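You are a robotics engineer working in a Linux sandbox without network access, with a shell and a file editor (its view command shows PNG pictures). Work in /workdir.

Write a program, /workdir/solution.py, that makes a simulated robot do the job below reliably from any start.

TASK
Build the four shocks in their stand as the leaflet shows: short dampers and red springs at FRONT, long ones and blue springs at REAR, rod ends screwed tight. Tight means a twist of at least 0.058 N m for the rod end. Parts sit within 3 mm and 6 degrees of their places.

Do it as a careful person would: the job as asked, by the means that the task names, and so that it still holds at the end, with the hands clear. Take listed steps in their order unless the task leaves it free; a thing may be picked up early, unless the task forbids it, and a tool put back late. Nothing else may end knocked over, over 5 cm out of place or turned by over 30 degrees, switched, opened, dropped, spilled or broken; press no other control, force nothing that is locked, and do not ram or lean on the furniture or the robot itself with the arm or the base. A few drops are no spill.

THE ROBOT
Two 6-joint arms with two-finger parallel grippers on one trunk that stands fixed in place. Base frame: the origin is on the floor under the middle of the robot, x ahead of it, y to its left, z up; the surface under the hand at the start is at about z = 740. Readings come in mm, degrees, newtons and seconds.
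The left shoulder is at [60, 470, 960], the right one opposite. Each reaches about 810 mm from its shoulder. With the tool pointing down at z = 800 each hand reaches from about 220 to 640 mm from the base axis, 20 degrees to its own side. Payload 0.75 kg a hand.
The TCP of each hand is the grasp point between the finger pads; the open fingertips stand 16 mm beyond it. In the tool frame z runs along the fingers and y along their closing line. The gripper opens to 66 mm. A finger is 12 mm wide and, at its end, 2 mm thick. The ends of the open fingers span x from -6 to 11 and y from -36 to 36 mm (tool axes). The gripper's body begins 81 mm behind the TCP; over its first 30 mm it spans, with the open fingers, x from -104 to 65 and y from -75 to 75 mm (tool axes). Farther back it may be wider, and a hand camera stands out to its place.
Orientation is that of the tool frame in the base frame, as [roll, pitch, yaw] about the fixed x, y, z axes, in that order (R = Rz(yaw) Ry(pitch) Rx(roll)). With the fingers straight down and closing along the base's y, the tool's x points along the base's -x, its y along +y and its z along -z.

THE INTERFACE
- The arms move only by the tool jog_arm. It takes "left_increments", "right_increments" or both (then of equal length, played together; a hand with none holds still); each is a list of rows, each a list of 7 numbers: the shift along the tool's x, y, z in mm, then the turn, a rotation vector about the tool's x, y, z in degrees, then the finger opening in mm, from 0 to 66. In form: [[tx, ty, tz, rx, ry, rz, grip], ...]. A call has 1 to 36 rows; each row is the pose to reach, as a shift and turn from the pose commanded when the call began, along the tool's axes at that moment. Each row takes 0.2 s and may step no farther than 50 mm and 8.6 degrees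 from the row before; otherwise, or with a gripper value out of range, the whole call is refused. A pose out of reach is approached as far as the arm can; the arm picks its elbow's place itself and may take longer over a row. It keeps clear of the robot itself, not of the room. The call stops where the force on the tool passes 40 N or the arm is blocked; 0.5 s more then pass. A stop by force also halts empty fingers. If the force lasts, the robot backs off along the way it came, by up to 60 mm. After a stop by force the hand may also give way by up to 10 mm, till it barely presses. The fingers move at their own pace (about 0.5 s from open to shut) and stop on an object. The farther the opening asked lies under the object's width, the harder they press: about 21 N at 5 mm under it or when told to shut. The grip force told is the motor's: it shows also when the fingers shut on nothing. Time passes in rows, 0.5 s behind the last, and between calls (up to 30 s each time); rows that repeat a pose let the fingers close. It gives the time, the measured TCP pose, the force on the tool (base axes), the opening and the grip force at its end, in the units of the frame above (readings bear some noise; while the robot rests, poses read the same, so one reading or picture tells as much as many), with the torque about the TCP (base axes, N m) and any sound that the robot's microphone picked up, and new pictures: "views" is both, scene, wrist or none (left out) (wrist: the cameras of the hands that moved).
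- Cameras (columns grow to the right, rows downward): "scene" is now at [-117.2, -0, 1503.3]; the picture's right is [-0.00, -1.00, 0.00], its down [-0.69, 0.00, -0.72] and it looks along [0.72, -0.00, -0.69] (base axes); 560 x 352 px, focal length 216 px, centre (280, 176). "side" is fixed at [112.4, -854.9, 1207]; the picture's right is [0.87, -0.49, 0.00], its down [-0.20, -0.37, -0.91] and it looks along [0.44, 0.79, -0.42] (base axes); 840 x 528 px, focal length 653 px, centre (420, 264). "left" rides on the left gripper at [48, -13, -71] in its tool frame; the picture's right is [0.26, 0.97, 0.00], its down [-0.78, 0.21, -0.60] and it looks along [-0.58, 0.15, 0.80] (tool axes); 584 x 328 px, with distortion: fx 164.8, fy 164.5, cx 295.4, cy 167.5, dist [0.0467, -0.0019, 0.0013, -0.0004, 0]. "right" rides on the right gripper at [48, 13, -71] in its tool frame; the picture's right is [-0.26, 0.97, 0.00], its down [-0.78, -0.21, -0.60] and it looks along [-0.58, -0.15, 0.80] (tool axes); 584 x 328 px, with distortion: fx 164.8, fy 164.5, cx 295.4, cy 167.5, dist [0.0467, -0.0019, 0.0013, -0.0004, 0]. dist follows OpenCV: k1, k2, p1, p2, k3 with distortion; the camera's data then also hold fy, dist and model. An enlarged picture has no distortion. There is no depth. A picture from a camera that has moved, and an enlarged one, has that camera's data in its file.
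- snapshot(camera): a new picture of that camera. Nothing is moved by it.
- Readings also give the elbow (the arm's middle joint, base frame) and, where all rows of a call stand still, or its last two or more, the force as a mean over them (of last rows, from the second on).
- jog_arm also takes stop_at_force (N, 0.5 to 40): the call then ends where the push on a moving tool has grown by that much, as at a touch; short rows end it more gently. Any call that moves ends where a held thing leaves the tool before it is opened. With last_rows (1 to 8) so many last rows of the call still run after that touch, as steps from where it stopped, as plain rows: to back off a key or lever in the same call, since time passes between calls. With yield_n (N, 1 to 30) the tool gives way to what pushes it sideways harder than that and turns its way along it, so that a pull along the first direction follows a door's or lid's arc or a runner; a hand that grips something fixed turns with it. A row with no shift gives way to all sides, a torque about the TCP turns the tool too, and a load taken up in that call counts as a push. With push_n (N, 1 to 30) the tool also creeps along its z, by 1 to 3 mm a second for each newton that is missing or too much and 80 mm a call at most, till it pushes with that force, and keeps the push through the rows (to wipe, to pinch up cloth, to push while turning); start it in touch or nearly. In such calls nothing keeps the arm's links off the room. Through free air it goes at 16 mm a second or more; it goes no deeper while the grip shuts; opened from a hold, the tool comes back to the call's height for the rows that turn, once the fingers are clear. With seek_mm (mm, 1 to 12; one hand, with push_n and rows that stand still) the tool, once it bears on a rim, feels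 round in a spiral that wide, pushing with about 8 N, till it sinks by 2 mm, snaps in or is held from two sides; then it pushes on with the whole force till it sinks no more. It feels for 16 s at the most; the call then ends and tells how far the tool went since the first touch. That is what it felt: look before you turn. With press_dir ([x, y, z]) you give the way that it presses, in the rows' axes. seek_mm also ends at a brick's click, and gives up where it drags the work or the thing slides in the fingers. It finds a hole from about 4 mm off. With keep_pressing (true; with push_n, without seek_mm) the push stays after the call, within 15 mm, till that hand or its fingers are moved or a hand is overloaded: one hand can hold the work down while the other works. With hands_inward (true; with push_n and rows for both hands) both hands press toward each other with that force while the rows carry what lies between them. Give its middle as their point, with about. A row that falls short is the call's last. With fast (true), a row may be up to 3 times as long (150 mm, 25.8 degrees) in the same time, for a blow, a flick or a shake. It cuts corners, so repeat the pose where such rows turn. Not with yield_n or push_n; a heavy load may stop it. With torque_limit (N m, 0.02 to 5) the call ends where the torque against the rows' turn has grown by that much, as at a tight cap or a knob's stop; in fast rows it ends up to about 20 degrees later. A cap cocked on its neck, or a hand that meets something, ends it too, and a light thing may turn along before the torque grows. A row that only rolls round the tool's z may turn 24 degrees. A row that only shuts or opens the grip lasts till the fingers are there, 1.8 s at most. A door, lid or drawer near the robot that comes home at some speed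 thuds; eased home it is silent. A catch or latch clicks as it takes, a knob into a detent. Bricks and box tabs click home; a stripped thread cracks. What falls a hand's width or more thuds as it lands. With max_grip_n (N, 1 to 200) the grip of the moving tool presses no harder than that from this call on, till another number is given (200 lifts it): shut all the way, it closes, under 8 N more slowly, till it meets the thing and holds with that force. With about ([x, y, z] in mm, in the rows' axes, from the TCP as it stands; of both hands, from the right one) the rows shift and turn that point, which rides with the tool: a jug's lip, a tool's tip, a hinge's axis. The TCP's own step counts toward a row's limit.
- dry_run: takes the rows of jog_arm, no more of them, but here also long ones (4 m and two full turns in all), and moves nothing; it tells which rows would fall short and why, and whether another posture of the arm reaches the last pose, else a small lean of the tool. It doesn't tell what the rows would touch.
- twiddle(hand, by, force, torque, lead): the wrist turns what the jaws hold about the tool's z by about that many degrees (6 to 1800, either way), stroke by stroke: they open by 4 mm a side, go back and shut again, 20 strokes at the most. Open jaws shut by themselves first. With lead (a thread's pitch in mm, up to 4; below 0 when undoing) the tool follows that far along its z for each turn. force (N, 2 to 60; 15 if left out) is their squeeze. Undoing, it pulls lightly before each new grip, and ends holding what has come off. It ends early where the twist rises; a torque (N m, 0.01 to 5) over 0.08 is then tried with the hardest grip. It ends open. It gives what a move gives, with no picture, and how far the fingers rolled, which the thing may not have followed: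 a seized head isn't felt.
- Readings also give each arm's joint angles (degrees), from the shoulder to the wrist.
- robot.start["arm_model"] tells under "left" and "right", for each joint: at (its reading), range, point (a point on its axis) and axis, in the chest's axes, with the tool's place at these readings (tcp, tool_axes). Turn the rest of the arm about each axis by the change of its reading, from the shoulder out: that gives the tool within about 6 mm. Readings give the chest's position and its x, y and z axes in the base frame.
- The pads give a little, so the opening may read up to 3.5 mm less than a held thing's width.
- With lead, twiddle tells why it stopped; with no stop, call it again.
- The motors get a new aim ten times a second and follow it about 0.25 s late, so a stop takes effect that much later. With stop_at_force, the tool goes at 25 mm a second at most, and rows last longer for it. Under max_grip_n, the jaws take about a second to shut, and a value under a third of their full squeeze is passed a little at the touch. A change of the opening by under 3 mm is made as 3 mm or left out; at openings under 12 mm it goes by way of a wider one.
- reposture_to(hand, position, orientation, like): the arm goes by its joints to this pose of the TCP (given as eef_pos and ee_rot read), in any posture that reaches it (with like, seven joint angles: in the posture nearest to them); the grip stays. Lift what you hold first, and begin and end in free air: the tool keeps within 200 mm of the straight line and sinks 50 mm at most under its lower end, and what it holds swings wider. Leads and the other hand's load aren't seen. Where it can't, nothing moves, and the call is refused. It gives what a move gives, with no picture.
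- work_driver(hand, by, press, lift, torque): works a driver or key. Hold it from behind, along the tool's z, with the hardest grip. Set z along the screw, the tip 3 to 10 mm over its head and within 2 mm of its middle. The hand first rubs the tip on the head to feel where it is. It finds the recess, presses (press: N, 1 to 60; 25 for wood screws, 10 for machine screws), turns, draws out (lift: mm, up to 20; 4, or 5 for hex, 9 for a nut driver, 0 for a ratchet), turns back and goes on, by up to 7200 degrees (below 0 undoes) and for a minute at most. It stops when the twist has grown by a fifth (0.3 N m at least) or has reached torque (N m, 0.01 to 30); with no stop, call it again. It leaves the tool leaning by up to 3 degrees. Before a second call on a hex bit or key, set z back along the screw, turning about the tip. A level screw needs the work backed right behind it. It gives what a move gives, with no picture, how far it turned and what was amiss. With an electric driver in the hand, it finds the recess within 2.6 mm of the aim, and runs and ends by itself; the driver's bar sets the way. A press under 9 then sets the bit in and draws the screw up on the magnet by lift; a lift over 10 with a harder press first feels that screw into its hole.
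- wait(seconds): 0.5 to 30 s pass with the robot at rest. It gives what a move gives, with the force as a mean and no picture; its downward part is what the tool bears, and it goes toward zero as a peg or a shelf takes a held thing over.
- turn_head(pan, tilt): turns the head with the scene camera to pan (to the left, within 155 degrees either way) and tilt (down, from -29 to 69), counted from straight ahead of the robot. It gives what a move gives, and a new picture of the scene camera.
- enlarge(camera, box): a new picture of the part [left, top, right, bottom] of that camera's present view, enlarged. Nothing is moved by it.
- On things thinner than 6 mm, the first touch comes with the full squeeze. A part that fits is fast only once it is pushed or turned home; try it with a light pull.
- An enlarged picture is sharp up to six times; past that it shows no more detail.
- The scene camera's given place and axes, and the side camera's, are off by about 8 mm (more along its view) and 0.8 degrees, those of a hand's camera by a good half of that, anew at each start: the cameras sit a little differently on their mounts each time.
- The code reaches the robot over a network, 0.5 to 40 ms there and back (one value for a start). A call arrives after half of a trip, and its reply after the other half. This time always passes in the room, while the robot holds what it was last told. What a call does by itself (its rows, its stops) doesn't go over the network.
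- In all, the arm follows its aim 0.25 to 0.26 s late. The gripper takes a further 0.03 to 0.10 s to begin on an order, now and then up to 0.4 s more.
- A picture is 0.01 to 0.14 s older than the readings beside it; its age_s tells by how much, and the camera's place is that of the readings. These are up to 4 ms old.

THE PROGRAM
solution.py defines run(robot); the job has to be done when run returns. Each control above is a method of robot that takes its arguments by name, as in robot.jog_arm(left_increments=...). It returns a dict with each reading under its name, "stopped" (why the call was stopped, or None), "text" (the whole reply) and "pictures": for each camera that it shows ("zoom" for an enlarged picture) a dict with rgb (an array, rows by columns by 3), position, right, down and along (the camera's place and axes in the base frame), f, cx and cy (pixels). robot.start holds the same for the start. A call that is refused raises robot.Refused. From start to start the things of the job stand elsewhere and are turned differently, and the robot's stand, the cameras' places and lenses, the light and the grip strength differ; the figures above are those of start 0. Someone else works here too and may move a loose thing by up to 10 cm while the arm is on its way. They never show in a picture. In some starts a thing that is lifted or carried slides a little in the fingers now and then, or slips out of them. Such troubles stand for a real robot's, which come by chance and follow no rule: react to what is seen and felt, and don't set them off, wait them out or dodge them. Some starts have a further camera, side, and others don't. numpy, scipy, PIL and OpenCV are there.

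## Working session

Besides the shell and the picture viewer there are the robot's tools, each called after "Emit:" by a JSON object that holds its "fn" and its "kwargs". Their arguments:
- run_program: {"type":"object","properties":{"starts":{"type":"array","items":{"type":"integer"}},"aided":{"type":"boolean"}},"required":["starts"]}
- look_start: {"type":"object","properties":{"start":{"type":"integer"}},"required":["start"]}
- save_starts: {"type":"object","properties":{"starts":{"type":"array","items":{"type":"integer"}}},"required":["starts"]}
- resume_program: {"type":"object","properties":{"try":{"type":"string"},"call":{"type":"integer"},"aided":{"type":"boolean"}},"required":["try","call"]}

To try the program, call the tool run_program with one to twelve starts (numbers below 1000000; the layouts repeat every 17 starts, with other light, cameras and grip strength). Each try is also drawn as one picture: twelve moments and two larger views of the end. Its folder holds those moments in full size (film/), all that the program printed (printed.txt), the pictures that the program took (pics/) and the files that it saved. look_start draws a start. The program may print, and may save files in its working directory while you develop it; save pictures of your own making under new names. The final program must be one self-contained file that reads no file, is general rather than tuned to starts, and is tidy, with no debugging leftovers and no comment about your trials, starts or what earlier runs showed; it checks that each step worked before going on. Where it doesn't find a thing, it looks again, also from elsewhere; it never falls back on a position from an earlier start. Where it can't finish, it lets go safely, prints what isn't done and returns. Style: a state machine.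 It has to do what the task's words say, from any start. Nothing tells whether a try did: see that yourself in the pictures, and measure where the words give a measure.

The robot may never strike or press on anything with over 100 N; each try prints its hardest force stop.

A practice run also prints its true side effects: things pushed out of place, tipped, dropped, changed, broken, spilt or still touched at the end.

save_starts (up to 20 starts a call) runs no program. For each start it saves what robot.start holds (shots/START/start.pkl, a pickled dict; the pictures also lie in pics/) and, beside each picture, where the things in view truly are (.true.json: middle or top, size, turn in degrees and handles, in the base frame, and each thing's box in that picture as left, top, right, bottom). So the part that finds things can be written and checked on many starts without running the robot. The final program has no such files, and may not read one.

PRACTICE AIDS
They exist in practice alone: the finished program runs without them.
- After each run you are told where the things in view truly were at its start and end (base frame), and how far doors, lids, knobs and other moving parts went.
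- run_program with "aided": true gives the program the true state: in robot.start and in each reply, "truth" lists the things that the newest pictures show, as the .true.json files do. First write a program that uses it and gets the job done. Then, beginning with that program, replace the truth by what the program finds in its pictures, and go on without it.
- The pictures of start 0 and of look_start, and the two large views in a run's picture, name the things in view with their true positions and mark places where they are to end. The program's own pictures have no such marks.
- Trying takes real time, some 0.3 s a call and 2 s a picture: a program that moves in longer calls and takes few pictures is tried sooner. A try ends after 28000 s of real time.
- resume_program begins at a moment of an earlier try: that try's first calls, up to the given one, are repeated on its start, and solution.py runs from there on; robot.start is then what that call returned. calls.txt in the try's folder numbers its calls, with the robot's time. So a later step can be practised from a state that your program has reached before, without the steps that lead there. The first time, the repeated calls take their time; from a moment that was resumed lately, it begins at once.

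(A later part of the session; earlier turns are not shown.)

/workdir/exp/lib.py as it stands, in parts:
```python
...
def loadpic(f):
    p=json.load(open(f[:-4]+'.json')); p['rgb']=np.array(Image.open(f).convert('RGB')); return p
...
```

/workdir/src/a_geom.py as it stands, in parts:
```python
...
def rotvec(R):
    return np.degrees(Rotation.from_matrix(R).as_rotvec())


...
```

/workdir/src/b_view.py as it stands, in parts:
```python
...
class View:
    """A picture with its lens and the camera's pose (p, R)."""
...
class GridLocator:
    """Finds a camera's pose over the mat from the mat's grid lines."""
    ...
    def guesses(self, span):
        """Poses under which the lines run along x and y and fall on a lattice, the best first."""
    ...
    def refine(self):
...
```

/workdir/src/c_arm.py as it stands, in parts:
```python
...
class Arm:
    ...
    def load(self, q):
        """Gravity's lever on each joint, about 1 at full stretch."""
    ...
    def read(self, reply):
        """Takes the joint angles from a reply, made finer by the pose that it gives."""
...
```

```bash
cd /workdir && cat src/c_arm.py dev/t1.py exp/lib.py build.sh mont.py exp/an6.py
```

```text
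# ---------------------------------------------------------------- arms

class Arm:
    """One arm: its kinematics, their calibration, and moves that allow for the joints' friction.

    Joint vectors hold waist, shoulder, elbow, forearm roll, wrist pitch and wrist roll.
    """

    # Standard errors of the joint zeros, the camera's seat, the base's place, the links' flex and the base's tilt.
    DOUBT = np.r_[[3.0] * 6, [4.0] * 3, [0.5] * 3, 50.0, 50.0, 10.0, [1.0] * 3, 0.3, 0.3]
    PLAY = np.array([0.18, 1.1, 0.55, 0.3, 0.3, 0.2])

    def __init__(self, robot, side):
        self.robot, self.side = robot, side
        start = robot.start
        model = start["arm_model"][side]
        used = [0, 1, 3, 4, 5, 6]
        shoulder, elbow, wrist = np.array(model["point"])[[1, 3, 5]]
        self.shoulder = shoulder + start["chest position"]
        self.lengths = norm(np.array([elbow - shoulder, wrist - elbow, model["tcp"] - wrist]))
        bend = angle(elbow - shoulder, Z) * np.sign((elbow - shoulder)[:2] @ (wrist - shoulder)[:2]) - model["at"][1]
        self.mirror = model["axis"][0][2]
        self.signs = np.array([self.mirror, 1, 1, self.mirror, 1, self.mirror])
        self.zeros = np.array([0, bend, -bend, 0, 0, 0])
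        self.limits = np.array(model["range"])[used] + self.zeros[:, None]
        self.limits[2, 0], self.limits[4, 0] = 4.0, 2.0
        self.used = used
        self.calibration = np.zeros(len(self.DOUBT))
        self.sightings = []
        self.drift = np.zeros(6)
        self.read(start)
        self.aim = self.forward(self.q)
        self.grip = self.gap
        camera, (p, R) = View(start["pictures"][side]), self.aim
        self.camera_seat = R.T @ (camera.p - p), R.T @ camera.R
        # Per joint: lag = sag + sag per load + direction * (play + play per load).
        self.friction = np.array([[0.0, 0.0, play, 0.0] for play in self.PLAY])
        self.friction_doubt = np.array([np.diag([1.0, 1.0, 0.1, 0.1]) * play ** 2 for play in self.PLAY])

    # --- kinematics as the motors read them

    def chain(self, q):
        upper = rot_z(q[0]) @ rot_y(q[1])
        fore = upper @ rot_y(q[2])
        R = fore @ rot_z(q[3]) @ rot_y(q[4]) @ rot_z(q[5])
        elbow = self.shoulder + self.lengths[0] * upper[:, 2]
        wrist = elbow + self.lengths[1] * fore[:, 2]
        return elbow, wrist, wrist + self.lengths[2] * R[:, 2], R

    def forward(self, q):
        return self.chain(q)[2:]

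    def inverse(self, p, R):
        a, b, c = self.lengths
        d = p - c * R[:, 2] - self.shoulder
        elbow = np.degrees(np.arccos(np.clip((d @ d - a * a - b * b) / (2 * a * b), -1, 1)))
        waist = atan2(d[1], d[0])
        shoulder = atan2(norm(d[:2]), d[2]) - atan2(b * sin(elbow), a + b * cos(elbow))
        M = (rot_z(waist) @ rot_y(shoulder + elbow)).T @ R
        return np.array([waist, shoulder, elbow, atan2(M[1, 2], M[0, 2]),
                         atan2(norm(M[:2, 2]), M[2, 2]), atan2(M[2, 1], -M[2, 0])])

    def load(self, q):
        """Gravity's lever on each joint, about 1 at full stretch."""
        elbow, wrist, p, R = self.chain(q)
        out = heading(q[0])
        middle = (wrist + p) / 2
        pitch_axis = R @ rot_z(-q[5])[:, 1]
        roll_axis = unit(wrist - elbow)
        return np.array([0.0, (middle - self.shoulder) @ out / 600, (middle - elbow) @ out / 350,
                         np.cross(R[:, 2], -Z) @ roll_axis, np.cross(R[:, 2], -Z) @ pitch_axis, 0.0])

    # --- calibrated kinematics

    def flex(self, q, c):
        return c[:6] + np.r_[0, c[15], c[16], c[17], c[17], 0] * self.load(q)

    def to_world(self, p, c):
        return self.shoulder + (p - self.shoulder) @ rot([c[18], c[19], 0]).T + c[12:15] - MAT_HEIGHT * Z

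    def model_pose(self, q, c):
        p, R = self.forward(q + self.flex(q, c))
        return self.to_world(p, c), rot([c[18], c[19], 0]) @ R

    def camera_in_tool(self, c=None):
        c = self.calibration if c is None else c
        return self.camera_seat[0] + c[6:9], rot(c[9:12]) @ self.camera_seat[1]

    def pose(self):
        """The hand's true pose in the world."""
        p, R = self.model_pose(self.q, self.calibration)
        return p + self.drift[:3], rot(self.drift[3:]) @ R

    def camera(self):
        (p, R), (seat, axes) = self.pose(), self.camera_in_tool()
        return p + R @ seat, R @ axes

    def joints(self, p, R):
        """The joint readings at which the hand truly has this pose."""
        c = self.calibration
        tilt = rot([c[18], c[19], 0]).T
        place = self.shoulder + tilt @ (p - self.drift[:3] + MAT_HEIGHT * Z - c[12:15] - self.shoulder)
        q = self.inverse(place, tilt @ rot(-self.drift[3:]) @ R)
        return q - self.flex(q - c[:6], c)

    def margin(self, q):
        """Degrees left to the nearest joint limit or singular posture."""
        return min((q - self.limits[:, 0]).min(), (self.limits[:, 1] - q).min())

    def calibrate(self):
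        def misfit(c):
            seat, axes = self.camera_in_tool(c)
            rows = [c / self.DOUBT]
            for q, seen_p, seen_R, errors in self.sightings:
                p, R = self.model_pose(q, c)
                rows.append(np.r_[seen_p - p - R @ seat, rotvec(seen_R @ (R @ axes).T)]
                            / np.hypot(errors, [0.3, 0.3, 0.3, 0.08, 0.08, 0.08]))
            return np.concatenate(rows)

        fit = least_squares(misfit, self.calibration, loss="soft_l1", f_scale=2.0, x_scale=self.DOUBT, max_nfev=15)
        self.calibration, self.drift = fit.x, np.zeros(6)
        return np.abs(fit.fun[len(fit.x):]).reshape(-1, 6).max(1)

    # --- readings and pictures

    def read(self, reply):
        """Takes the joint angles from a reply, made finer by the pose that it gives."""
        q = np.array(reply[self.side + "_joint angles"])[self.used] * self.signs + self.zeros
        seen_p = np.array(reply[self.side + "_eef_pos"])
        seen_R = Rotation.from_euler("xyz", reply[self.side + "_ee_rot"], degrees=True).as_matrix()

        def misfit(joints):
            p, R = self.forward(joints)
            return np.r_[(seen_p - p) / 0.06, rotvec(seen_R @ R.T) / 0.04, (q - joints) / 0.04]

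        error = misfit(q)
        slope = np.array([error - misfit(q + 0.01 * e) for e in np.eye(6)]).T / 0.01
        self.q = q + np.linalg.lstsq(slope, error, rcond=None)[0]
        self.gap = reply[self.side + "_finger_gap"]
        self.reply = reply

    def placed(self, picture):
        """The picture as a view in the world; the pose read with it brings the joints up to date."""
        view = View(picture)
        R = view.R @ self.camera_seat[1].T
        p = view.p - R @ self.camera_seat[0]
        self.q = self.q + wrap(self.inverse(p, R) - self.inverse(*self.forward(self.q)))
        view.p, view.R = self.camera()
        return view

    def look(self, doubt=1.0):
        """A wide picture; where it shows the grid, the hand's pose is corrected by it."""
        view = self.placed(self.robot.snapshot(camera=self.side)["pictures"][self.side])
        view.errors = GridLocator(view).locate(doubt)
        if view.errors is not None and doubt <= 1:
            p, R = self.camera()
            known = np.array([0.6, 0.6, 0.6, 0.15, 0.15, 0.15]) ** 2
            gain = known / (known + view.errors ** 2)
            turn = gain[3:] * rotvec(view.R @ R.T)
            shift = gain[:3] * (view.p - p) + np.cross(np.radians(turn), self.pose()[0] - p)
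            self.drift = self.drift + np.r_[shift, turn]
            view.p, view.R = self.camera()
        return view

    def zoom(self, wide, points, margin=6.0, most=6.0):
        """An enlarged picture that holds these world points with a margin (mm) round them."""
        points = np.atleast_2d(points)
        wide.p, wide.R = self.camera()
        local = (points - wide.p) @ wide.R
        uv = wide.pixels(local)
        pad = margin * wide.focal[0] / max(local[:, 2].min(), 20.0)
        middle = (uv.min(0) + uv.max(0)) / 2
        half = wide.size / 2 * np.clip(((np.ptp(uv, axis=0) + 2 * pad) / wide.size).max(), 1 / most, 0.9)
        middle = np.clip(middle, half, wide.size - half)
        box = [int(round(x)) for x in np.r_[middle - half, middle + half]]
        return self.placed(self.robot.enlarge(camera=self.side, box=box)["pictures"]["zoom"])

    # --- moves

    def lag_terms(self, q, direction):
        load = self.load(q)
        return np.c_[np.ones(6), load, direction, direction * np.abs(load)]

    def lag(self, q, direction):
        """How far the command has to lead the joints while they slide that way (0: stay put)."""
        return (self.friction * self.lag_terms(q, direction)).sum(1)

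    def learn_friction(self, lag, direction, slid):
        terms = self.lag_terms(self.q, direction)
        for j in np.flatnonzero(slid):
            doubt = self.friction_doubt[j] + np.diag([1.0, 0.2, 0.3, 0.0]) * (0.06 * self.PLAY[j]) ** 2
            gain = doubt @ terms[j] / (terms[j] @ doubt @ terms[j] + 0.06 ** 2 + (0.15 * self.PLAY[j]) ** 2)
            self.friction[j] += gain * (lag[j] - self.friction[j] @ terms[j])
            self.friction_doubt[j] = doubt - np.outer(gain, terms[j] @ doubt)

    def send(self, commands):
        """Plays (joints, opening) commands, one a row, with rows put between those too far apart."""
        poses, (p0, R0), grip0 = [], self.aim, self.grip
        for q, grip in commands:
            p, R = self.forward(np.clip(q, self.limits[:, 0] + 0.05, self.limits[:, 1] - 0.05))
            turn = rotvec(R0.T @ R)
            steps = int(max(norm(p - p0) / 48, norm(turn) / 8.4)) + 1
            poses += [(p0 + (p - p0) * k / steps, R0 @ rot(turn * k / steps), grip) for k in range(1, steps + 1)]
            p0, R0 = p, R
        while poses:
            count = len(poses) if len(poses) <= 36 else min(36, len(poses) - 6)
            (p0, R0), batch, poses = self.aim, poses[:count], poses[count:]
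            far = [k for k, pose in enumerate(batch) if norm(rotvec(R0.T @ pose[1])) > 150]
            if far:
                batch, poses = batch[:far[0]], batch[far[0]:] + poses
            rows = [[*map(float, np.r_[R0.T @ (p - p0), rotvec(R0.T @ R)]), float(grip)] for p, R, grip in batch]
            reply = self.robot.jog_arm(**{self.side + "_increments": rows})
            self.aim, self.grip = batch[-1][:2], batch[-1][2]
            self.read(reply)
            if reply["stopped"]:
                self.aim = self.forward(self.q)
                return reply["stopped"]
        return None

    def glide(self, path, grip=None, dwell=2, free=True):
        """Follows a list of joint postures and ends with the command in the middle of the joints' play."""
        grip = self.grip if grip is None else grip
        commands, last, direction = [], self.q, np.zeros(6)
        travel = np.zeros(6)
        for q in path:
            step = q - last
            moving = np.abs(step) > 0.02
            turned = moving & (np.sign(step) != direction)
            direction = np.where(moving, np.sign(step), direction)
            travel = np.where(turned, 0, travel) + np.where(moving, np.abs(step), 0)
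            last = np.where(moving, q, last)
            commands.append((q + self.lag(q, direction), grip))
        goal, pushed = path[-1], commands[-1][0]
        before = self.q
        stopped = self.send(commands + commands[-1:] * dwell + [(goal + self.lag(goal, np.zeros(6)), grip)])
        if free and not stopped:
            slid = np.where(travel > 0.3, True, (self.q - before) * direction > 0.06) & (direction != 0)
            self.learn_friction(pushed - self.q, direction, slid & (np.abs(self.q - goal) < 2.5))
        return stopped

    def line(self, poses, step=25.0, start=None):
        """Joint postures along straight pieces through these poses."""
        path, (p0, R0) = [], start or self.pose()
        for p, R in poses:
            turn = rotvec(R0.T @ R)
            steps = int(max(norm(p - p0) / step, norm(turn) / min(7.0, step))) + 1
            path += [self.joints(p0 + (p - p0) * k / steps, R0 @ rot(turn * k / steps)) for k in range(1, steps + 1)]
            p0, R0 = p, R
        return path

    def move(self, p, R, grip=None, step=25.0, free=True):
        return self.glide(self.line([(p, R)], step), grip, free=free)

    def settle(self, p, R, within=0.4, tries=6, point=np.zeros(3), weights=(1, 1, 0.5)):
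        """Corrects the pose until that point of the tool is within so many mm of its place."""
        for attempt in range(tries + 1):
            now_p, now_R = self.pose()
            error = norm((p + R @ point - now_p - now_R @ point) * weights)
            if attempt == tries or error < within and norm(rotvec(R @ now_R.T)) < 1.0:
                return error
            self.move(p, R)


import pickle,time
np.set_printoptions(precision=2,suppress=True,linewidth=200)
def run(robot):
    arms=[Arm(robot,'right'),Arm(robot,'left')]
    LOG=[]
    for A in arms: A.move(np.array([250,-A.mirror*420,300.]),attitude(0,0))
    for A in arms:
        m=A.mirror; t=time.process_time()
        for k,(x,y,z,az,ln) in enumerate([(330,330,170,20,0),(330,330,170,-70,0),(330,330,170,110,0),(300,80,170,55,0),(400,50,180,50,35),(380,150,170,85,30),(400,300,170,-15,30),(430,420,170,10,25),(400,420,170,10,-20),(250,420,300,0,0)]):
            A.move(np.array([x,-m*y,z*1.]),attitude(m*az,ln))
            if k==9: break
            v=A.look(9.0 if len(A.sightings)<1 else 4.5 if len(A.sightings)<3 else 3.0)
            if v.errors is None: print('miss',k); continue
            A.sightings.append((A.q,v.p,v.R,v.errors)); r=A.calibrate()
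        print(A.side,r,'\n',A.calibration,time.process_time()-t)
    rng=np.random.default_rng(0)
    A=arms[0]
    for (x,y,z,az,ln) in [(400,-200,170,40,20),(510,-20,180,45,28),(560,-100,190,35,25),(350,-300,100,30,30)]:
        p=np.array([x,y,z*1.])+A.calibration[12:15]*[1,1,0]; R=attitude(az,ln)
        A.move(p+[0,0,max(0,170-z)],R); A.move(p,R); v=A.look(); E=[]
        print('at',p,A.q,'drift',A.drift,v.errors)
        for k in range(14):
            g=p+rng.normal(size=3)*(1 if k%2 else 4)
            for i in range(3):
                q0=A.q; goal=A.joints(g,R); st=A.move(g,R); e=A.pose()[0]-g; E.append(e); LOG.append((q0,goal,A.q,A.friction.copy(),e))
                if st: print(st)
        E=np.array(E).reshape(-1,3,3); print(' rms',np.sqrt((E**2).mean(0)).ravel()); 
        A.move(p+[0,0,max(0,170-z)],R)
    print(A.friction.T)
    p=np.array([480,-100,200.]); 
    for k in range(14):
        g=p+heading(41)*(k*8+60); st=A.move(g,attitude(41,20)); print(k,A.q[1:3],A.reply['right_contact_force'],A.pose()[0]-g,st)
        if st or A.q[2]<7: break
    pickle.dump(LOG,open('log.pkl','wb'))
import glob,json,sys,pickle,os
import numpy as np
from PIL import Image
np.set_printoptions(precision=2,suppress=True,linewidth=200)
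exec(''.join(open(f).read() for f in sorted(glob.glob('/workdir/src/*.py'))))
def loadpic(f):
    p=json.load(open(f[:-4]+'.json')); p['rgb']=np.array(Image.open(f).convert('RGB')); return p
def save(ims,fn='/workdir/v/a.png',cols=2):
    ims=[np.clip(i if i.ndim==3 else np.dstack([i]*3),0,255).astype(np.uint8) for i in ims]
    h=max(i.shape[0] for i in ims); w=max(i.shape[1] for i in ims); M=np.zeros((h*((len(ims)+cols-1)//cols),w*cols,3),np.uint8)
    for k,i in enumerate(ims): M[k//cols*h:k//cols*h+i.shape[0],k%cols*w:k%cols*w+i.shape[1]]=i
    Image.fromarray(M).save(fn)
#!/bin/bash
# build.sh [dev files...]: library + given dev files -> solution.py
cat src/*.py "$@" > solution.py; python3 -m py_compile solution.py
import sys
from PIL import Image, ImageDraw
def mont(files, out, cols=2, scale=1.0, label=True):
    ims=[Image.open(f).convert('RGB') for f in files]
    if scale!=1: ims=[i.resize((int(i.width*scale),int(i.height*scale)),Image.LANCZOS) for i in ims]
    w=max(i.width for i in ims); h=max(i.height for i in ims)
    rows=(len(ims)+cols-1)//cols
    M=Image.new('RGB',(w*cols,h*rows))
    for k,im in enumerate(ims):
        M.paste(im,((k%cols)*w,(k//cols)*h))
        if label: ImageDraw.Draw(M).text(((k%cols)*w+3,(k//cols)*h+3),files[k].split('/')[-1],fill=(255,255,0))
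    M.save(out)
if __name__=='__main__':
    mont(sys.argv[4:],sys.argv[1],int(sys.argv[2]),float(sys.argv[3]))
exec(open('/workdir/exp/lib.py').read())
import time
fs=sorted(glob.glob('runs/007_start[05]/pics/0[0-9][0-9]_[lr]*.png')); ims=[]
for f in fs:
    if '000_' in f: continue
    v=View(loadpic(f)); v.p[2]-=740; p0,R0=v.p.copy(),v.R.copy(); G=GridLocator(v); t=time.time(); e=G.locate(9.0)
    print(f[10],f[-13:-4],'%.2f'%G.mat.mean(),None if e is None else (v.p-p0,rotvec(v.R@R0.T)),'%.1f'%(time.time()-t))
    if e is None: ims+= [v.rgb,128*G.mat+G.lines*2000]
save(ims[:8])
```

```bash
cd /workdir && ls runs runs/007_start0/pics | head -80; cat runs/007_start0/calls.txt | cut -c1-200 | sed -n 1,70p
```

```text
runs:
002_start0
003_start0
004_start0
004_start3
004_start5
005_start5
006_start0
007_start0
007_start5

runs/007_start0/pics:
000_left.json
000_left.png
000_right.json
000_right.png
000_scene.json
000_scene.png
000_side.json
000_side.png
005_right.json
005_right.png
008_right.json
008_right.png
012_right.json
012_right.png
014_right.json
014_right.png
017_right.json
017_right.png
019_right.json
019_right.png
022_right.json
022_right.png
024_right.json
024_right.png
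027_right.json
027_right.png
031_left.json
031_left.png
033_left.json
033_left.png
037_left.json
037_left.png
040_left.json
040_left.png
044_left.json
044_left.png
048_left.json
048_left.png
051_left.json
051_left.png
053_left.json
053_left.png
055_left.json
055_left.png
060_right.json
060_right.png
115_right.json
115_right.png
167_right.json
167_right.png
218_right.json
218_right.png
1 3.8 s jog_arm
2 7.3 s jog_arm
3 10.1 s jog_arm
4 10.1 s snapshot
5 14.5 s jog_arm
6 14.5 s snapshot
7 19.4 s jog_arm
8 21.5 s jog_arm
9 21.6 s snapshot
10 24.9 s jog_arm
11 24.9 s snapshot
12 27.4 s jog_arm
13 27.5 s snapshot
14 30.0 s jog_arm
15 30.0 s snapshot
16 34.4 s jog_arm
17 34.4 s snapshot
18 36.7 s jog_arm
19 36.8 s snapshot
20 39.5 s jog_arm
21 39.5 s snapshot
22 42.4 s jog_arm
23 45.2 s jog_arm
24 45.2 s snapshot
25 49.2 s jog_arm
26 49.3 s snapshot
27 52.6 s jog_arm
28 53.3 s jog_arm
29 53.4 s snapshot
30 58.9 s jog_arm
31 58.9 s snapshot
32 63.1 s jog_arm
33 68.3 s jog_arm
34 68.3 s snapshot
35 72.5 s jog_arm
36 78.9 s jog_arm
37 78.9 s snapshot
38 80.5 s jog_arm
39 81.2 s jog_arm
40 81.2 s snapshot
41 82.1 s jog_arm
42 82.1 s snapshot
43 83.0 s jog_arm
44 83.0 s snapshot
45 83.8 s jog_arm
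46 87.4 s jog_arm
47 88.7 s jog_arm
48 88.7 s snapshot
49 90.1 s jog_arm
50 91.4 s jog_arm
51 92.8 s jog_arm
52 94.1 s jog_arm
53 95.5 s jog_arm
54 96.8 s jog_arm
55 98.2 s jog_arm
56 99.6 s jog_arm
57 100.9 s jog_arm
58 102.4 s jog_arm
59 103.8 s jog_arm
60 105.1 s jog_arm
61 106.4 s jog_arm
62 107.8 s jog_arm
63 109.1 s jog_arm
64 110.4 s jog_arm
65 111.8 s jog_arm
66 113.1 s jog_arm
67 114.5 s jog_arm
68 115.8 s jog_arm
69 117.1 s jog_arm
70 118.7 s jog_arm
```

View /workdir/start0/pics/000_scene.png

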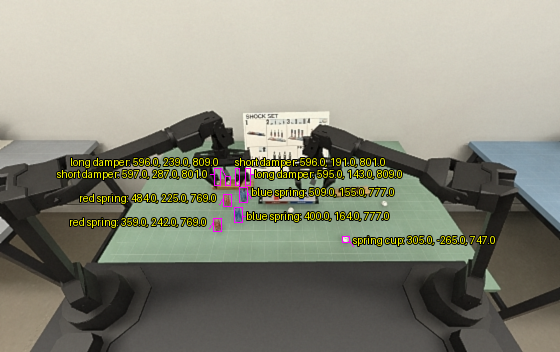

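View /workdir/start0/pics/000_side.png

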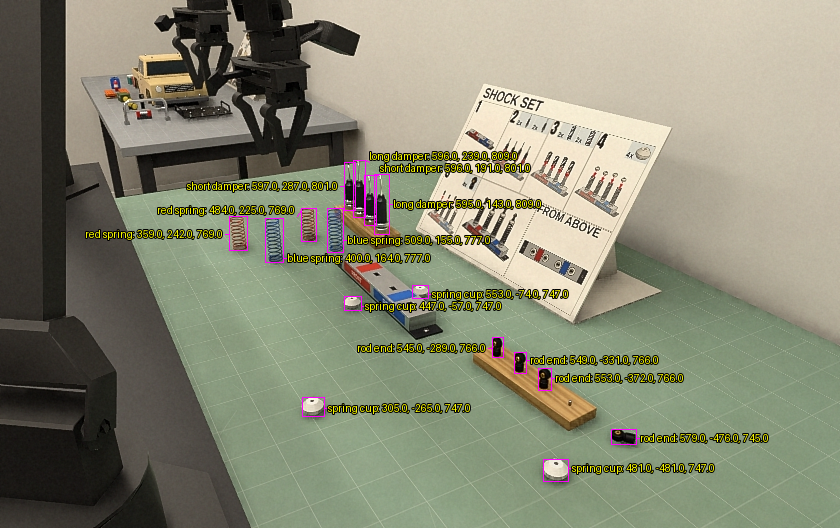

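```bash
cd /workdir && python3 mont.py v/a.png 3 0.7 runs/007_start0/pics/0[3-5]?_left.png; grep -n -i "stop\|short\|block" runs/007_start0/printed.txt | head
```

```text
(no output)
```

View /workdir/v/a.png

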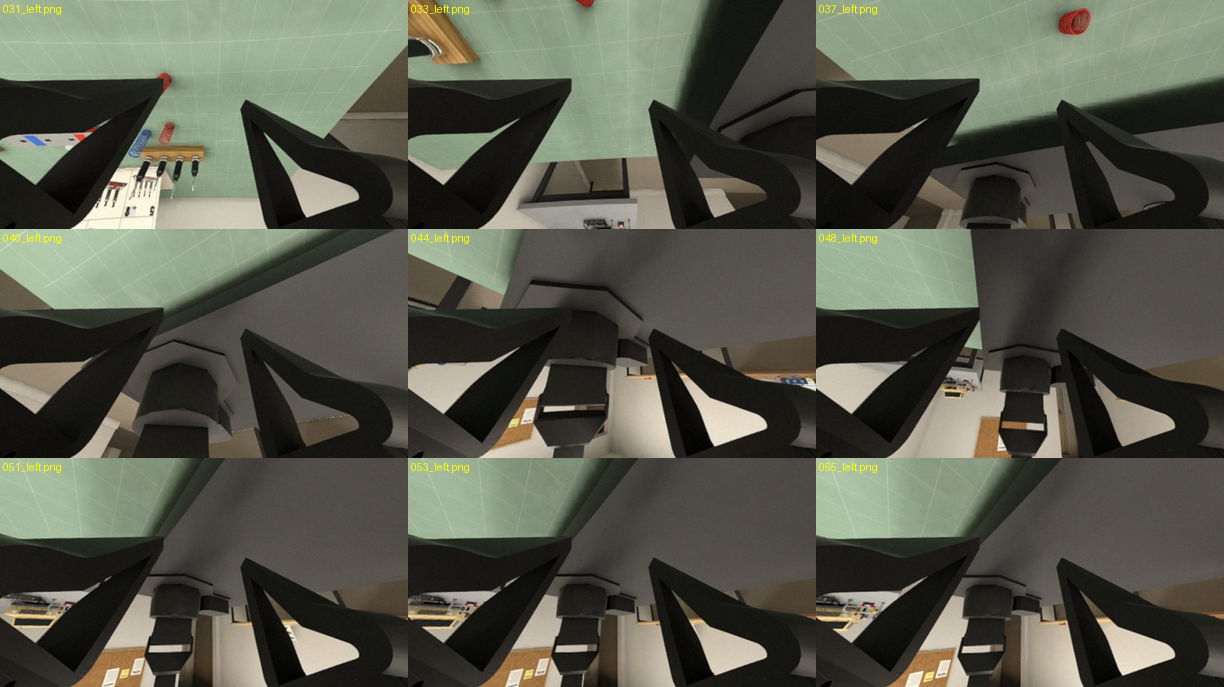

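```bash
cd /workdir && cat > /tmp/a.py <<'E'
exec(open('/workdir/exp/lib.py').read())
for f in sorted(glob.glob('runs/007_start0/pics/0[0-5]?_[lr]*.png')):
    v=View(loadpic(f)); print(f[-14:],v.p,v.R[:,2],v.R[:,0])
S=pickle.load(open('shots/0/start.pkl','rb'))
for s in ('left','right'):
    m=S['arm_model'][s]; print(s,m['range'],m['axis'],m['at'])
E
python3 /tmp/a.py; grep -v "^ *\[" runs/007_start0/printed.txt | head -20 | cut -c1-220
```

```text
s/000_left.png [ 274.2  136.8 1120.2] [ 0.57  0.16 -0.8 ] [-0.25  0.97  0.01]
/000_right.png [ 289.   -97.  1081.1] [ 0.57 -0.16 -0.8 ] [ 0.26  0.97 -0.01]
/005_right.png [ 280.7 -332.   977.1] [ 0.59  0.05 -0.8 ] [-0.09  1.   -0.01]
/008_right.png [ 331.9 -277.9  975.6] [ 0.   -0.58 -0.81] [ 1.    0.03 -0.02]
/012_right.png [ 337.9 -377.1  976.5] [-0.03  0.61 -0.79] [-1.   -0.03  0.01]
/014_right.png [ 262.7 -111.8  980. ] [ 0.46  0.36 -0.81] [-0.59  0.8   0.02]
/017_right.png [ 339.4 -103.5  943.5] [ 0.74  0.57 -0.35] [-0.55  0.82  0.18]
/019_right.png [ 358.2 -226.   942.9] [ 0.26  0.88 -0.4 ] [-0.92  0.35  0.18]
/022_right.png [ 330.1 -269.2  944.3] [ 0.8  -0.42 -0.43] [0.52 0.84 0.15]
/024_right.png [ 354.9 -418.6  952.4] [ 0.87 -0.03 -0.5 ] [0.12 0.98 0.16]
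/027_right.png [ 378.1 -410.6  992.7] [ 0.27 -0.1  -0.96] [ 0.13  0.99 -0.07]
s/031_left.png [279.7 331.7 977.6] [ 0.59 -0.05 -0.8 ] [0.1  1.   0.01]
s/033_left.png [320.7 278.  982.5] [ 0.1   0.6  -0.79] [-0.99  0.16 -0.  ]
s/037_left.png [377.7 310.6 982.5] [-0.57  0.2  -0.8 ] [-0.33 -0.95 -0.  ]
s/040_left.png [236.1 345.5 982. ] [-0.53  0.27 -0.8 ] [-0.47 -0.88  0.01]
s/044_left.png [178.3 287.4 944.7] [-0.67  0.67 -0.34] [-0.71 -0.71 -0.01]
s/048_left.png [148.2 169.6 943.6] [-0.16  0.87 -0.46] [-0.98 -0.2  -0.04]
s/051_left.png [215.9 166.2 951.8] [-0.54  0.7  -0.46] [-0.79 -0.61 -0.01]
s/053_left.png [220.1 167.1 951.4] [-0.56  0.69 -0.46] [-0.78 -0.63  0.  ]
s/055_left.png [229.8 168.4 951.2] [-0.59  0.67 -0.46] [-0.75 -0.66  0.01]
left [[-175.0, 175.0], [-104.0, 70.0], [0.0, 0.0], [2.0, 178.0], [-175.0, 175.0], [-105.0, 126.0], [-175.0, 175.0]] [[0.0, 0.0, -1.0], [0.7749, 0.6321, 0.0], [0.0, 0.0, 0.0], [0.7749, 0.6321, 0.0], [-0.632, 0.7748, -0.0178], [0.7749, 0.6321, 0.0004], [0.0071, -0.0094, 0.9999]] [50.8, 10.84, 0.0, 78.14, -0.02, 91.69, 50.67]
right [[-175.0, 175.0], [-104.0, 70.0], [0.0, 0.0], [2.0, 178.0], [-175.0, 175.0], [-105.0, 126.0], [-175.0, 175.0]] [[0.0, 0.0, 1.0], [-0.793, 0.6093, 0.0], [0.0, 0.0, 0.0], [-0.793, 0.6093, 0.0], [0.6087, 0.7923, -0.0423], [-0.793, 0.6093, 0.0001], [-0.0079, -0.01, -0.9999]] [52.46, 19.5, 0.0, 72.92, 0.01, 88.31, 52.35]
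miss 1
right [0.65 0.3  0.66 0.32 0.26 0.52 0.5  0.29] 
miss 2
miss 3
miss 4
miss 6
miss 8
left [0.05 0.25 0.59 0.65] 
at [ 398.21 -198.57  170.  ] [37.66 20.41 99.59  2.71 40.25  0.01] drift [-0.13  0.13  0.14 -0.01 -0.01  0.01] [0.15 0.15 0.12 0.03 0.04 0.01]
 rms [1.05 0.98 1.46 0.83 0.94 0.94 0.8  0.79 0.67]
at [508.21 -18.57 180.  ] [44.26 53.9  45.05  1.72 53.76  2.37] drift [-0.05  0.48  0.25 -0.11  0.03 -0.03] [0.33 0.25 0.25 0.05 0.08 0.02]
 rms [0.99 0.88 1.88 0.72 0.81 1.64 0.76 0.52 1.48]
at [558.21 -98.57 190.  ] [35.85 51.58 45.9   1.42 57.98  3.91] drift [-0.25  0.26 -0.03 -0.03 -0.02  0.02] [0.32 0.22 0.25 0.04 0.08 0.01]
 rms [0.93 1.15 2.17 0.67 0.83 1.67 0.69 0.57 1.48]
at [ 348.21 -298.57  100.  ] [ 30.46  12.48 132.85   0.9    4.88   4.15] drift [-0.03 -0.03 -0.03 -0.03  0.06 -0.02] [0.08 0.11 0.11 0.02 0.03 0.02]
 rms [1.05 1.43 1.29 1.13 1.15 0.97 0.9  0.95 0.84]
0 [54.94 35.23] [7.3, 6.6, 3.2] [ 7.17 -8.25  7.56] None
1 [58.3  29.86] [-3.5, -3.3, -1.1] [ 7.27 -8.26  2.52] None
2 [61.37 25.03] [2.8, 3.1, 0.0] [ 6.35 -8.89 -2.76] None
3 [64.79 17.25] [-10.3, -9.0, -2.3] [ 5.99 -7.98  4.4 ] None
```

```bash
cd /workdir && cat > /tmp/a.py <<'E'
exec(open('/workdir/exp/lib.py').read())
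D=pickle.load(open('runs/006_start0/D.pkl','rb'))
print(type(D),len(D))
for d in (D if isinstance(D,list) else D.items()):
    if isinstance(d,dict): print({k:(type(v).__name__) for k,v in d.items()}); break
    else: print([type(x).__name__ if not isinstance(x,str) else x for x in d], [list(x.keys()) for x in d if isinstance(x,dict)][:1] if 0 else '')
E
python3 /tmp/a.py | head -40; ls runs/006_start0/pics/*.png | xargs -n1 basename | tr '\n' ' '
```

```text
<class 'list'> 22
{'r': 'dict', 'z': 'dict', 'roll': 'int', 'g': 'int'}
000_left.png 000_right.png 000_scene.png 000_side.png 006_zoom.png 009_zoom.png 011_zoom.png 013_zoom.png 016_zoom.png 018_zoom.png 020_zoom.png 023_zoom.png 025_zoom.png 027_zoom.png 030_zoom.png 032_zoom.png 034_zoom.png 037_zoom.png 039_zoom.png 041_zoom.png 044_zoom.png 046_zoom.png 048_zoom.png 051_zoom.png 053_zoom.png 055_zoom.png 
```

```bash
cd /workdir && cat > /tmp/a.py <<'E'
exec(open('/workdir/exp/lib.py').read())
D=pickle.load(open('runs/006_start0/D.pkl','rb'))
print(D[0]['r'].keys(), D[0]['z'].keys(), D[0]['z'].get('pictures',{}).keys())
for d in D: print(d['roll'],d['g'],d['r'].get('right_eef_pos'),d['r'].get('right_ee_rot'),d['r'].get('left_eef_pos'))
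E
python3 /tmp/a.py | head -12; python3 mont.py v/a.png 3 0.8 runs/006_start0/pics/0{06,09,16,20,27,34}_zoom.png
```

```text
dict_keys(['stopped', 'text', 'clock', 'left_eef_pos', 'left_ee_rot', 'left_contact_force', 'left_mean force', 'left_wrist_torque', 'left_finger_gap', 'left_grip_force', 'left_joint angles', 'left_elbow', 'right_eef_pos', 'right_ee_rot', 'right_contact_force', 'right_mean force', 'right_wrist_torque', 'right_finger_gap', 'right_grip_force', 'right_joint angles', 'right_elbow', "right joints allow a turn about the tool's z of", 'chest position', 'chest axes', 'head pan, tilt', 'pictures']) dict_keys(['position', 'right', 'down', 'along', 'f', 'cx', 'cy', 'age_s', 'rgb']) dict_keys([])
-150 66 [299.4, 6.8, 1065.8] [-121.7, -34.6, -3.5] [249.9, 451.3, 1048.0]
-120 66 [300.4, 7.7, 1069.3] [-114.9, -8.6, -18.2] [249.7, 451.3, 1047.9]
-90 66 [301.1, 7.0, 1068.7] [-116.3, 18.8, -31.4] [249.5, 451.3, 1047.9]
-60 66 [300.8, 7.1, 1069.1] [-126.0, 44.7, -49.3] [249.6, 451.3, 1048.0]
-30 66 [301.2, 6.8, 1069.2] [-160.6, 63.9, -91.0] [249.5, 451.3, 1048.0]
0 66 [300.4, 6.9, 1069.1] [142.2, 58.3, -154.4] [249.4, 451.3, 1048.0]
30 66 [299.8, 7.2, 1069.3] [120.5, 35.0, 176.6] [249.3, 451.3, 1048.0]
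60 66 [301.4, 6.1, 1068.8] [115.1, 8.6, 161.5] [249.2, 451.3, 1048.1]
90 66 [300.5, 6.6, 1069.6] [116.1, -18.9, 148.7] [249.1, 451.3, 1048.1]
120 66 [300.5, 6.7, 1070.1] [125.5, -44.7, 131.1] [248.8, 451.2, 1048.0]
150 66 [301.0, 6.7, 1070.4] [160.4, -64.2, 89.1] [248.7, 451.3, 1048.0]
```

View /workdir/v/a.png

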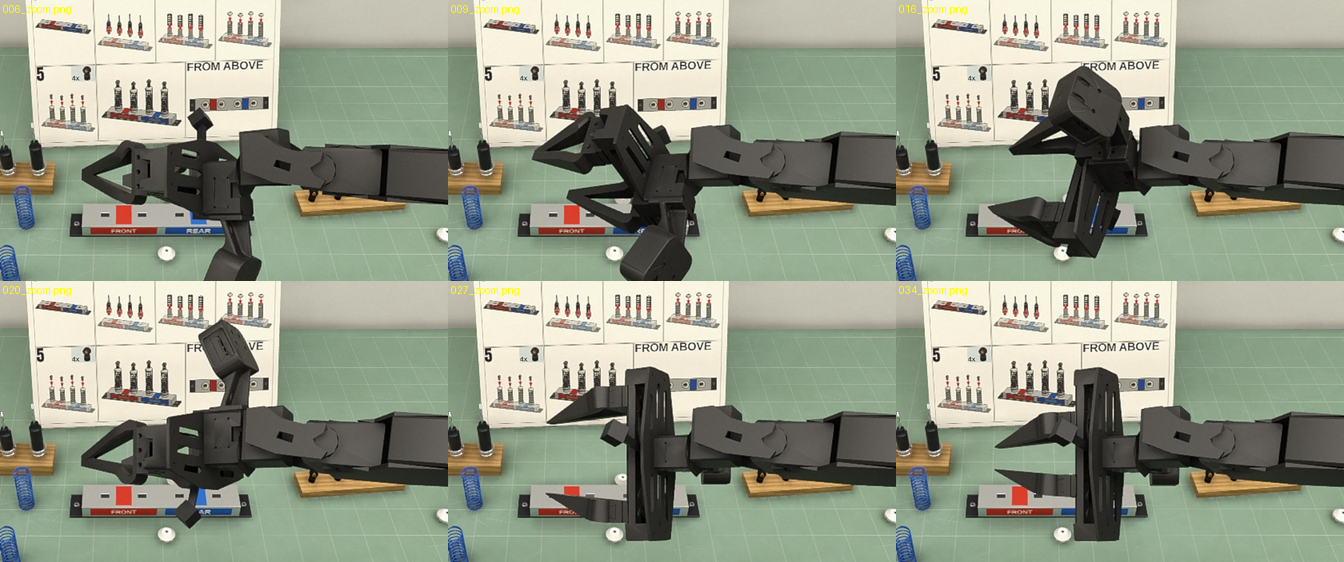

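```bash
cd /workdir && python3 exp/an6.py 2>&1 | cut -c1-150
```

```text
t 005_right 0.53 (array([-4.35, -3.87,  3.75]), array([-1.22, -1.25,  3.93])) 0.1
t 008_right 0.34 (array([ -6.44, -43.21,   3.15]), array([-1.59, -1.43,  3.88])) 0.1
t 012_right 0.38 (array([ 5.72, 47.65,  5.89]), array([-1.32, -0.96,  3.9 ])) 0.1
t 014_right 0.42 (array([-2.62, -4.09,  2.7 ]), array([-0.44, -1.83,  3.54])) 0.1
t 017_right 0.30 (array([-5.11, -3.68, -0.19]), array([-1.48, -2.53,  3.5 ])) 0.0
t 019_right 0.28 (array([ 0.56, 44.76, -0.2 ]), array([-1.27, -2.31,  3.45])) 0.0
t 022_right 0.37 (array([-8.76,  2.53,  1.23]), array([-1.95, -1.12,  4.03])) 0.1
t 024_right 0.39 (array([-7.06, -2.42,  1.14]), array([-2.52, -0.98,  3.79])) 0.0
t 027_right 0.52 (array([-4.3 , -2.54,  4.99]), array([-0.93, -0.79,  3.55])) 0.1
t /031_left 0.49 (array([ 3.08, -1.82, -1.15]), array([-0.93, -0.11,  3.99])) 0.1
t /033_left 0.31 (array([ 1.4 ,  3.22, -0.46]), array([-0.5 , -0.05,  3.95])) 0.0
t /037_left 0.38 (array([ -4.39, -47.29,  -1.12]), array([-0.58,  0.3 ,  3.97])) 0.1
t /040_left 0.19 (array([-3.57,  2.75, -0.03]), array([-0.58,  0.63,  3.94])) 0.0
t /044_left 0.05 None 0.0
t /048_left 0.13 (array([47.9 ,  2.12,  0.9 ]), array([ 0.02, -0.84,  3.7 ])) 0.0
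t /051_left 0.14 (array([-3.73,  2.4 ,  0.48]), array([ 0.61, -0.5 ,  3.6 ])) 0.0
t /053_left 0.14 (array([-3.73,  2.38,  0.68]), array([ 0.66, -0.46,  3.57])) 0.0
t /055_left 0.14 (array([-3.33,  2.33,  0.5 ]), array([ 0.73, -0.35,  3.55])) 0.0
t 060_right 0.44 None 0.1
t 005_right 0.42 (array([  9.06, -43.38,  -5.29]), array([-2.32, -2.37,  1.22])) 0.1
t 008_right 0.30 None 0.1
t 012_right 0.40 (array([-2.47, 12.41, -2.24]), array([-2.39, -2.16,  1.13])) 0.1
t 015_right 0.43 (array([  3.39, -36.42,  -6.22]), array([-0.97, -3.44,  0.53])) 0.1
t 017_right 0.27 (array([ 1.41, 15.51,  1.34]), array([-0.59, -2.26,  1.45])) 0.0
t 020_right 0.26 (array([-2.94, 14.5 , -0.73]), array([-2.3 , -1.57,  1.14])) 0.1
t 022_right 0.31 (array([9.61, 5.52, 2.55]), array([-0.75, -2.54,  2.18])) 0.0
t 025_right 0.32 (array([9.09, 6.64, 0.45]), array([-2.25, -0.98,  1.55])) 0.1
t 027_right 0.44 (array([ 6.15,  4.67, -8.78]), array([-3.79, -1.54,  1.06])) 0.1
t /031_left 0.54 None 0.1
t /034_left 0.32 (array([10.33,  5.79,  7.23]), array([-3.07,  3.14,  8.97])) 0.1
t /037_left 0.41 (array([  4.14, -38.27,   2.36]), array([-2.52,  2.51,  8.95])) 0.1
t /040_left 0.21 (array([  3.95, -41.74,   1.96]), array([-2.  ,  3.2 ,  8.64])) 0.0
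t /044_left 0.05 None 0.0
t /049_left 0.13 None 0.1
t /052_left 0.14 (array([7.59, 9.54, 6.02]), array([0.85, 1.82, 8.23])) 0.0
t /054_left 0.14 (array([8.48, 8.89, 5.8 ]), array([1.02, 2.09, 8.22])) 0.0
t /058_left 0.13 (array([8.4 , 8.83, 6.64]), array([0.69, 2.18, 8.15])) 0.0
t 063_right 0.43 None 0.1
```

```bash
cd /workdir && cat > /tmp/a.py <<'E'
exec(open('/workdir/exp/lib.py').read())
for f in ['runs/007_start0/pics/008_right.png','runs/007_start5/pics/008_right.png','runs/007_start5/pics/031_left.png','runs/007_start0/pics/060_right.png']:
    v=View(loadpic(f)); v.p[2]-=740; p0,R0=v.p.copy(),v.R.copy(); G=GridLocator(v)
    for v.p,v.R in G.guesses(9.):
        a=(v.p-p0,rotvec(v.R@R0.T)); e=G.refine(); print(a,e,v.p-p0,rotvec(v.R@R0.T))
    print()
E
python3 /tmp/a.py
```

```text
(array([  1.04, -20.17,   4.5 ]), array([-6.68,  0.2 ,  3.23])) [0.15 0.18 0.12 0.04 0.03 0.01] [ -6.44 -43.21   3.15] [-1.59 -1.43  3.88]
(array([  2.24, -20.45,   1.5 ]), array([-6.68,  0.2 ,  3.23])) [0.15 0.18 0.11 0.04 0.03 0.01] [ -6.45 -43.19   3.14] [-1.59 -1.43  3.88]
(array([  3.55, -20.02,   7.5 ]), array([-6.65,  0.8 ,  3.28])) [0.15 0.18 0.12 0.04 0.03 0.01] [ -6.44 -43.21   3.15] [-1.59 -1.43  3.88]

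(array([11.24, 23.88, -4.5 ]), array([-9.29, -0.81,  1.45])) None [  2.27  25.73 -10.43] [-10.26  -2.66   1.47]
(array([11.83, 23.49, -7.5 ]), array([-9.29, -0.81,  1.45])) None [  2.21  25.73 -10.44] [-10.26  -2.67   1.47]
(array([10.52, 24.26, -1.5 ]), array([-9.29, -0.81,  1.45])) None [ 2.99 25.13 -8.64] [-10.03  -2.38   1.43]

(array([ 17.32,  -5.87, -10.5 ]), array([-5.04, -4.78,  8.01])) [0.22 0.12 0.07 0.02 0.05 0.01] [54.99 -1.24  7.96] [-2.54  4.11  8.84]
(array([16.94, -5.99, -7.5 ]), array([-5.04, -4.78,  8.01])) None [ 54.89 -13.41   7.81] [-2.56  4.09  8.84]
(array([ 17.68,  -5.85, -13.5 ]), array([-5.02, -4.8 ,  8.61])) [0.22 0.12 0.07 0.02 0.05 0.01] [55.   -1.24  7.97] [-2.54  4.11  8.84]

(array([-17.8,  16.8, -19.5]), array([-7.07, -5.79,  4.24])) None [-17.55  18.48 -18.4 ] [-7.16 -5.79  3.19]
(array([-19.38,  18.86, -16.5 ]), array([-7.1 , -5.74,  3.64])) None [-21.52  14.34 -20.  ] [-6.11 -6.97  3.19]
(array([-20.53,  19.64, -13.5 ]), array([-7.1 , -5.74,  3.64])) None [-18.14  11.07 -14.48] [-5.3  -5.82  3.32]
```

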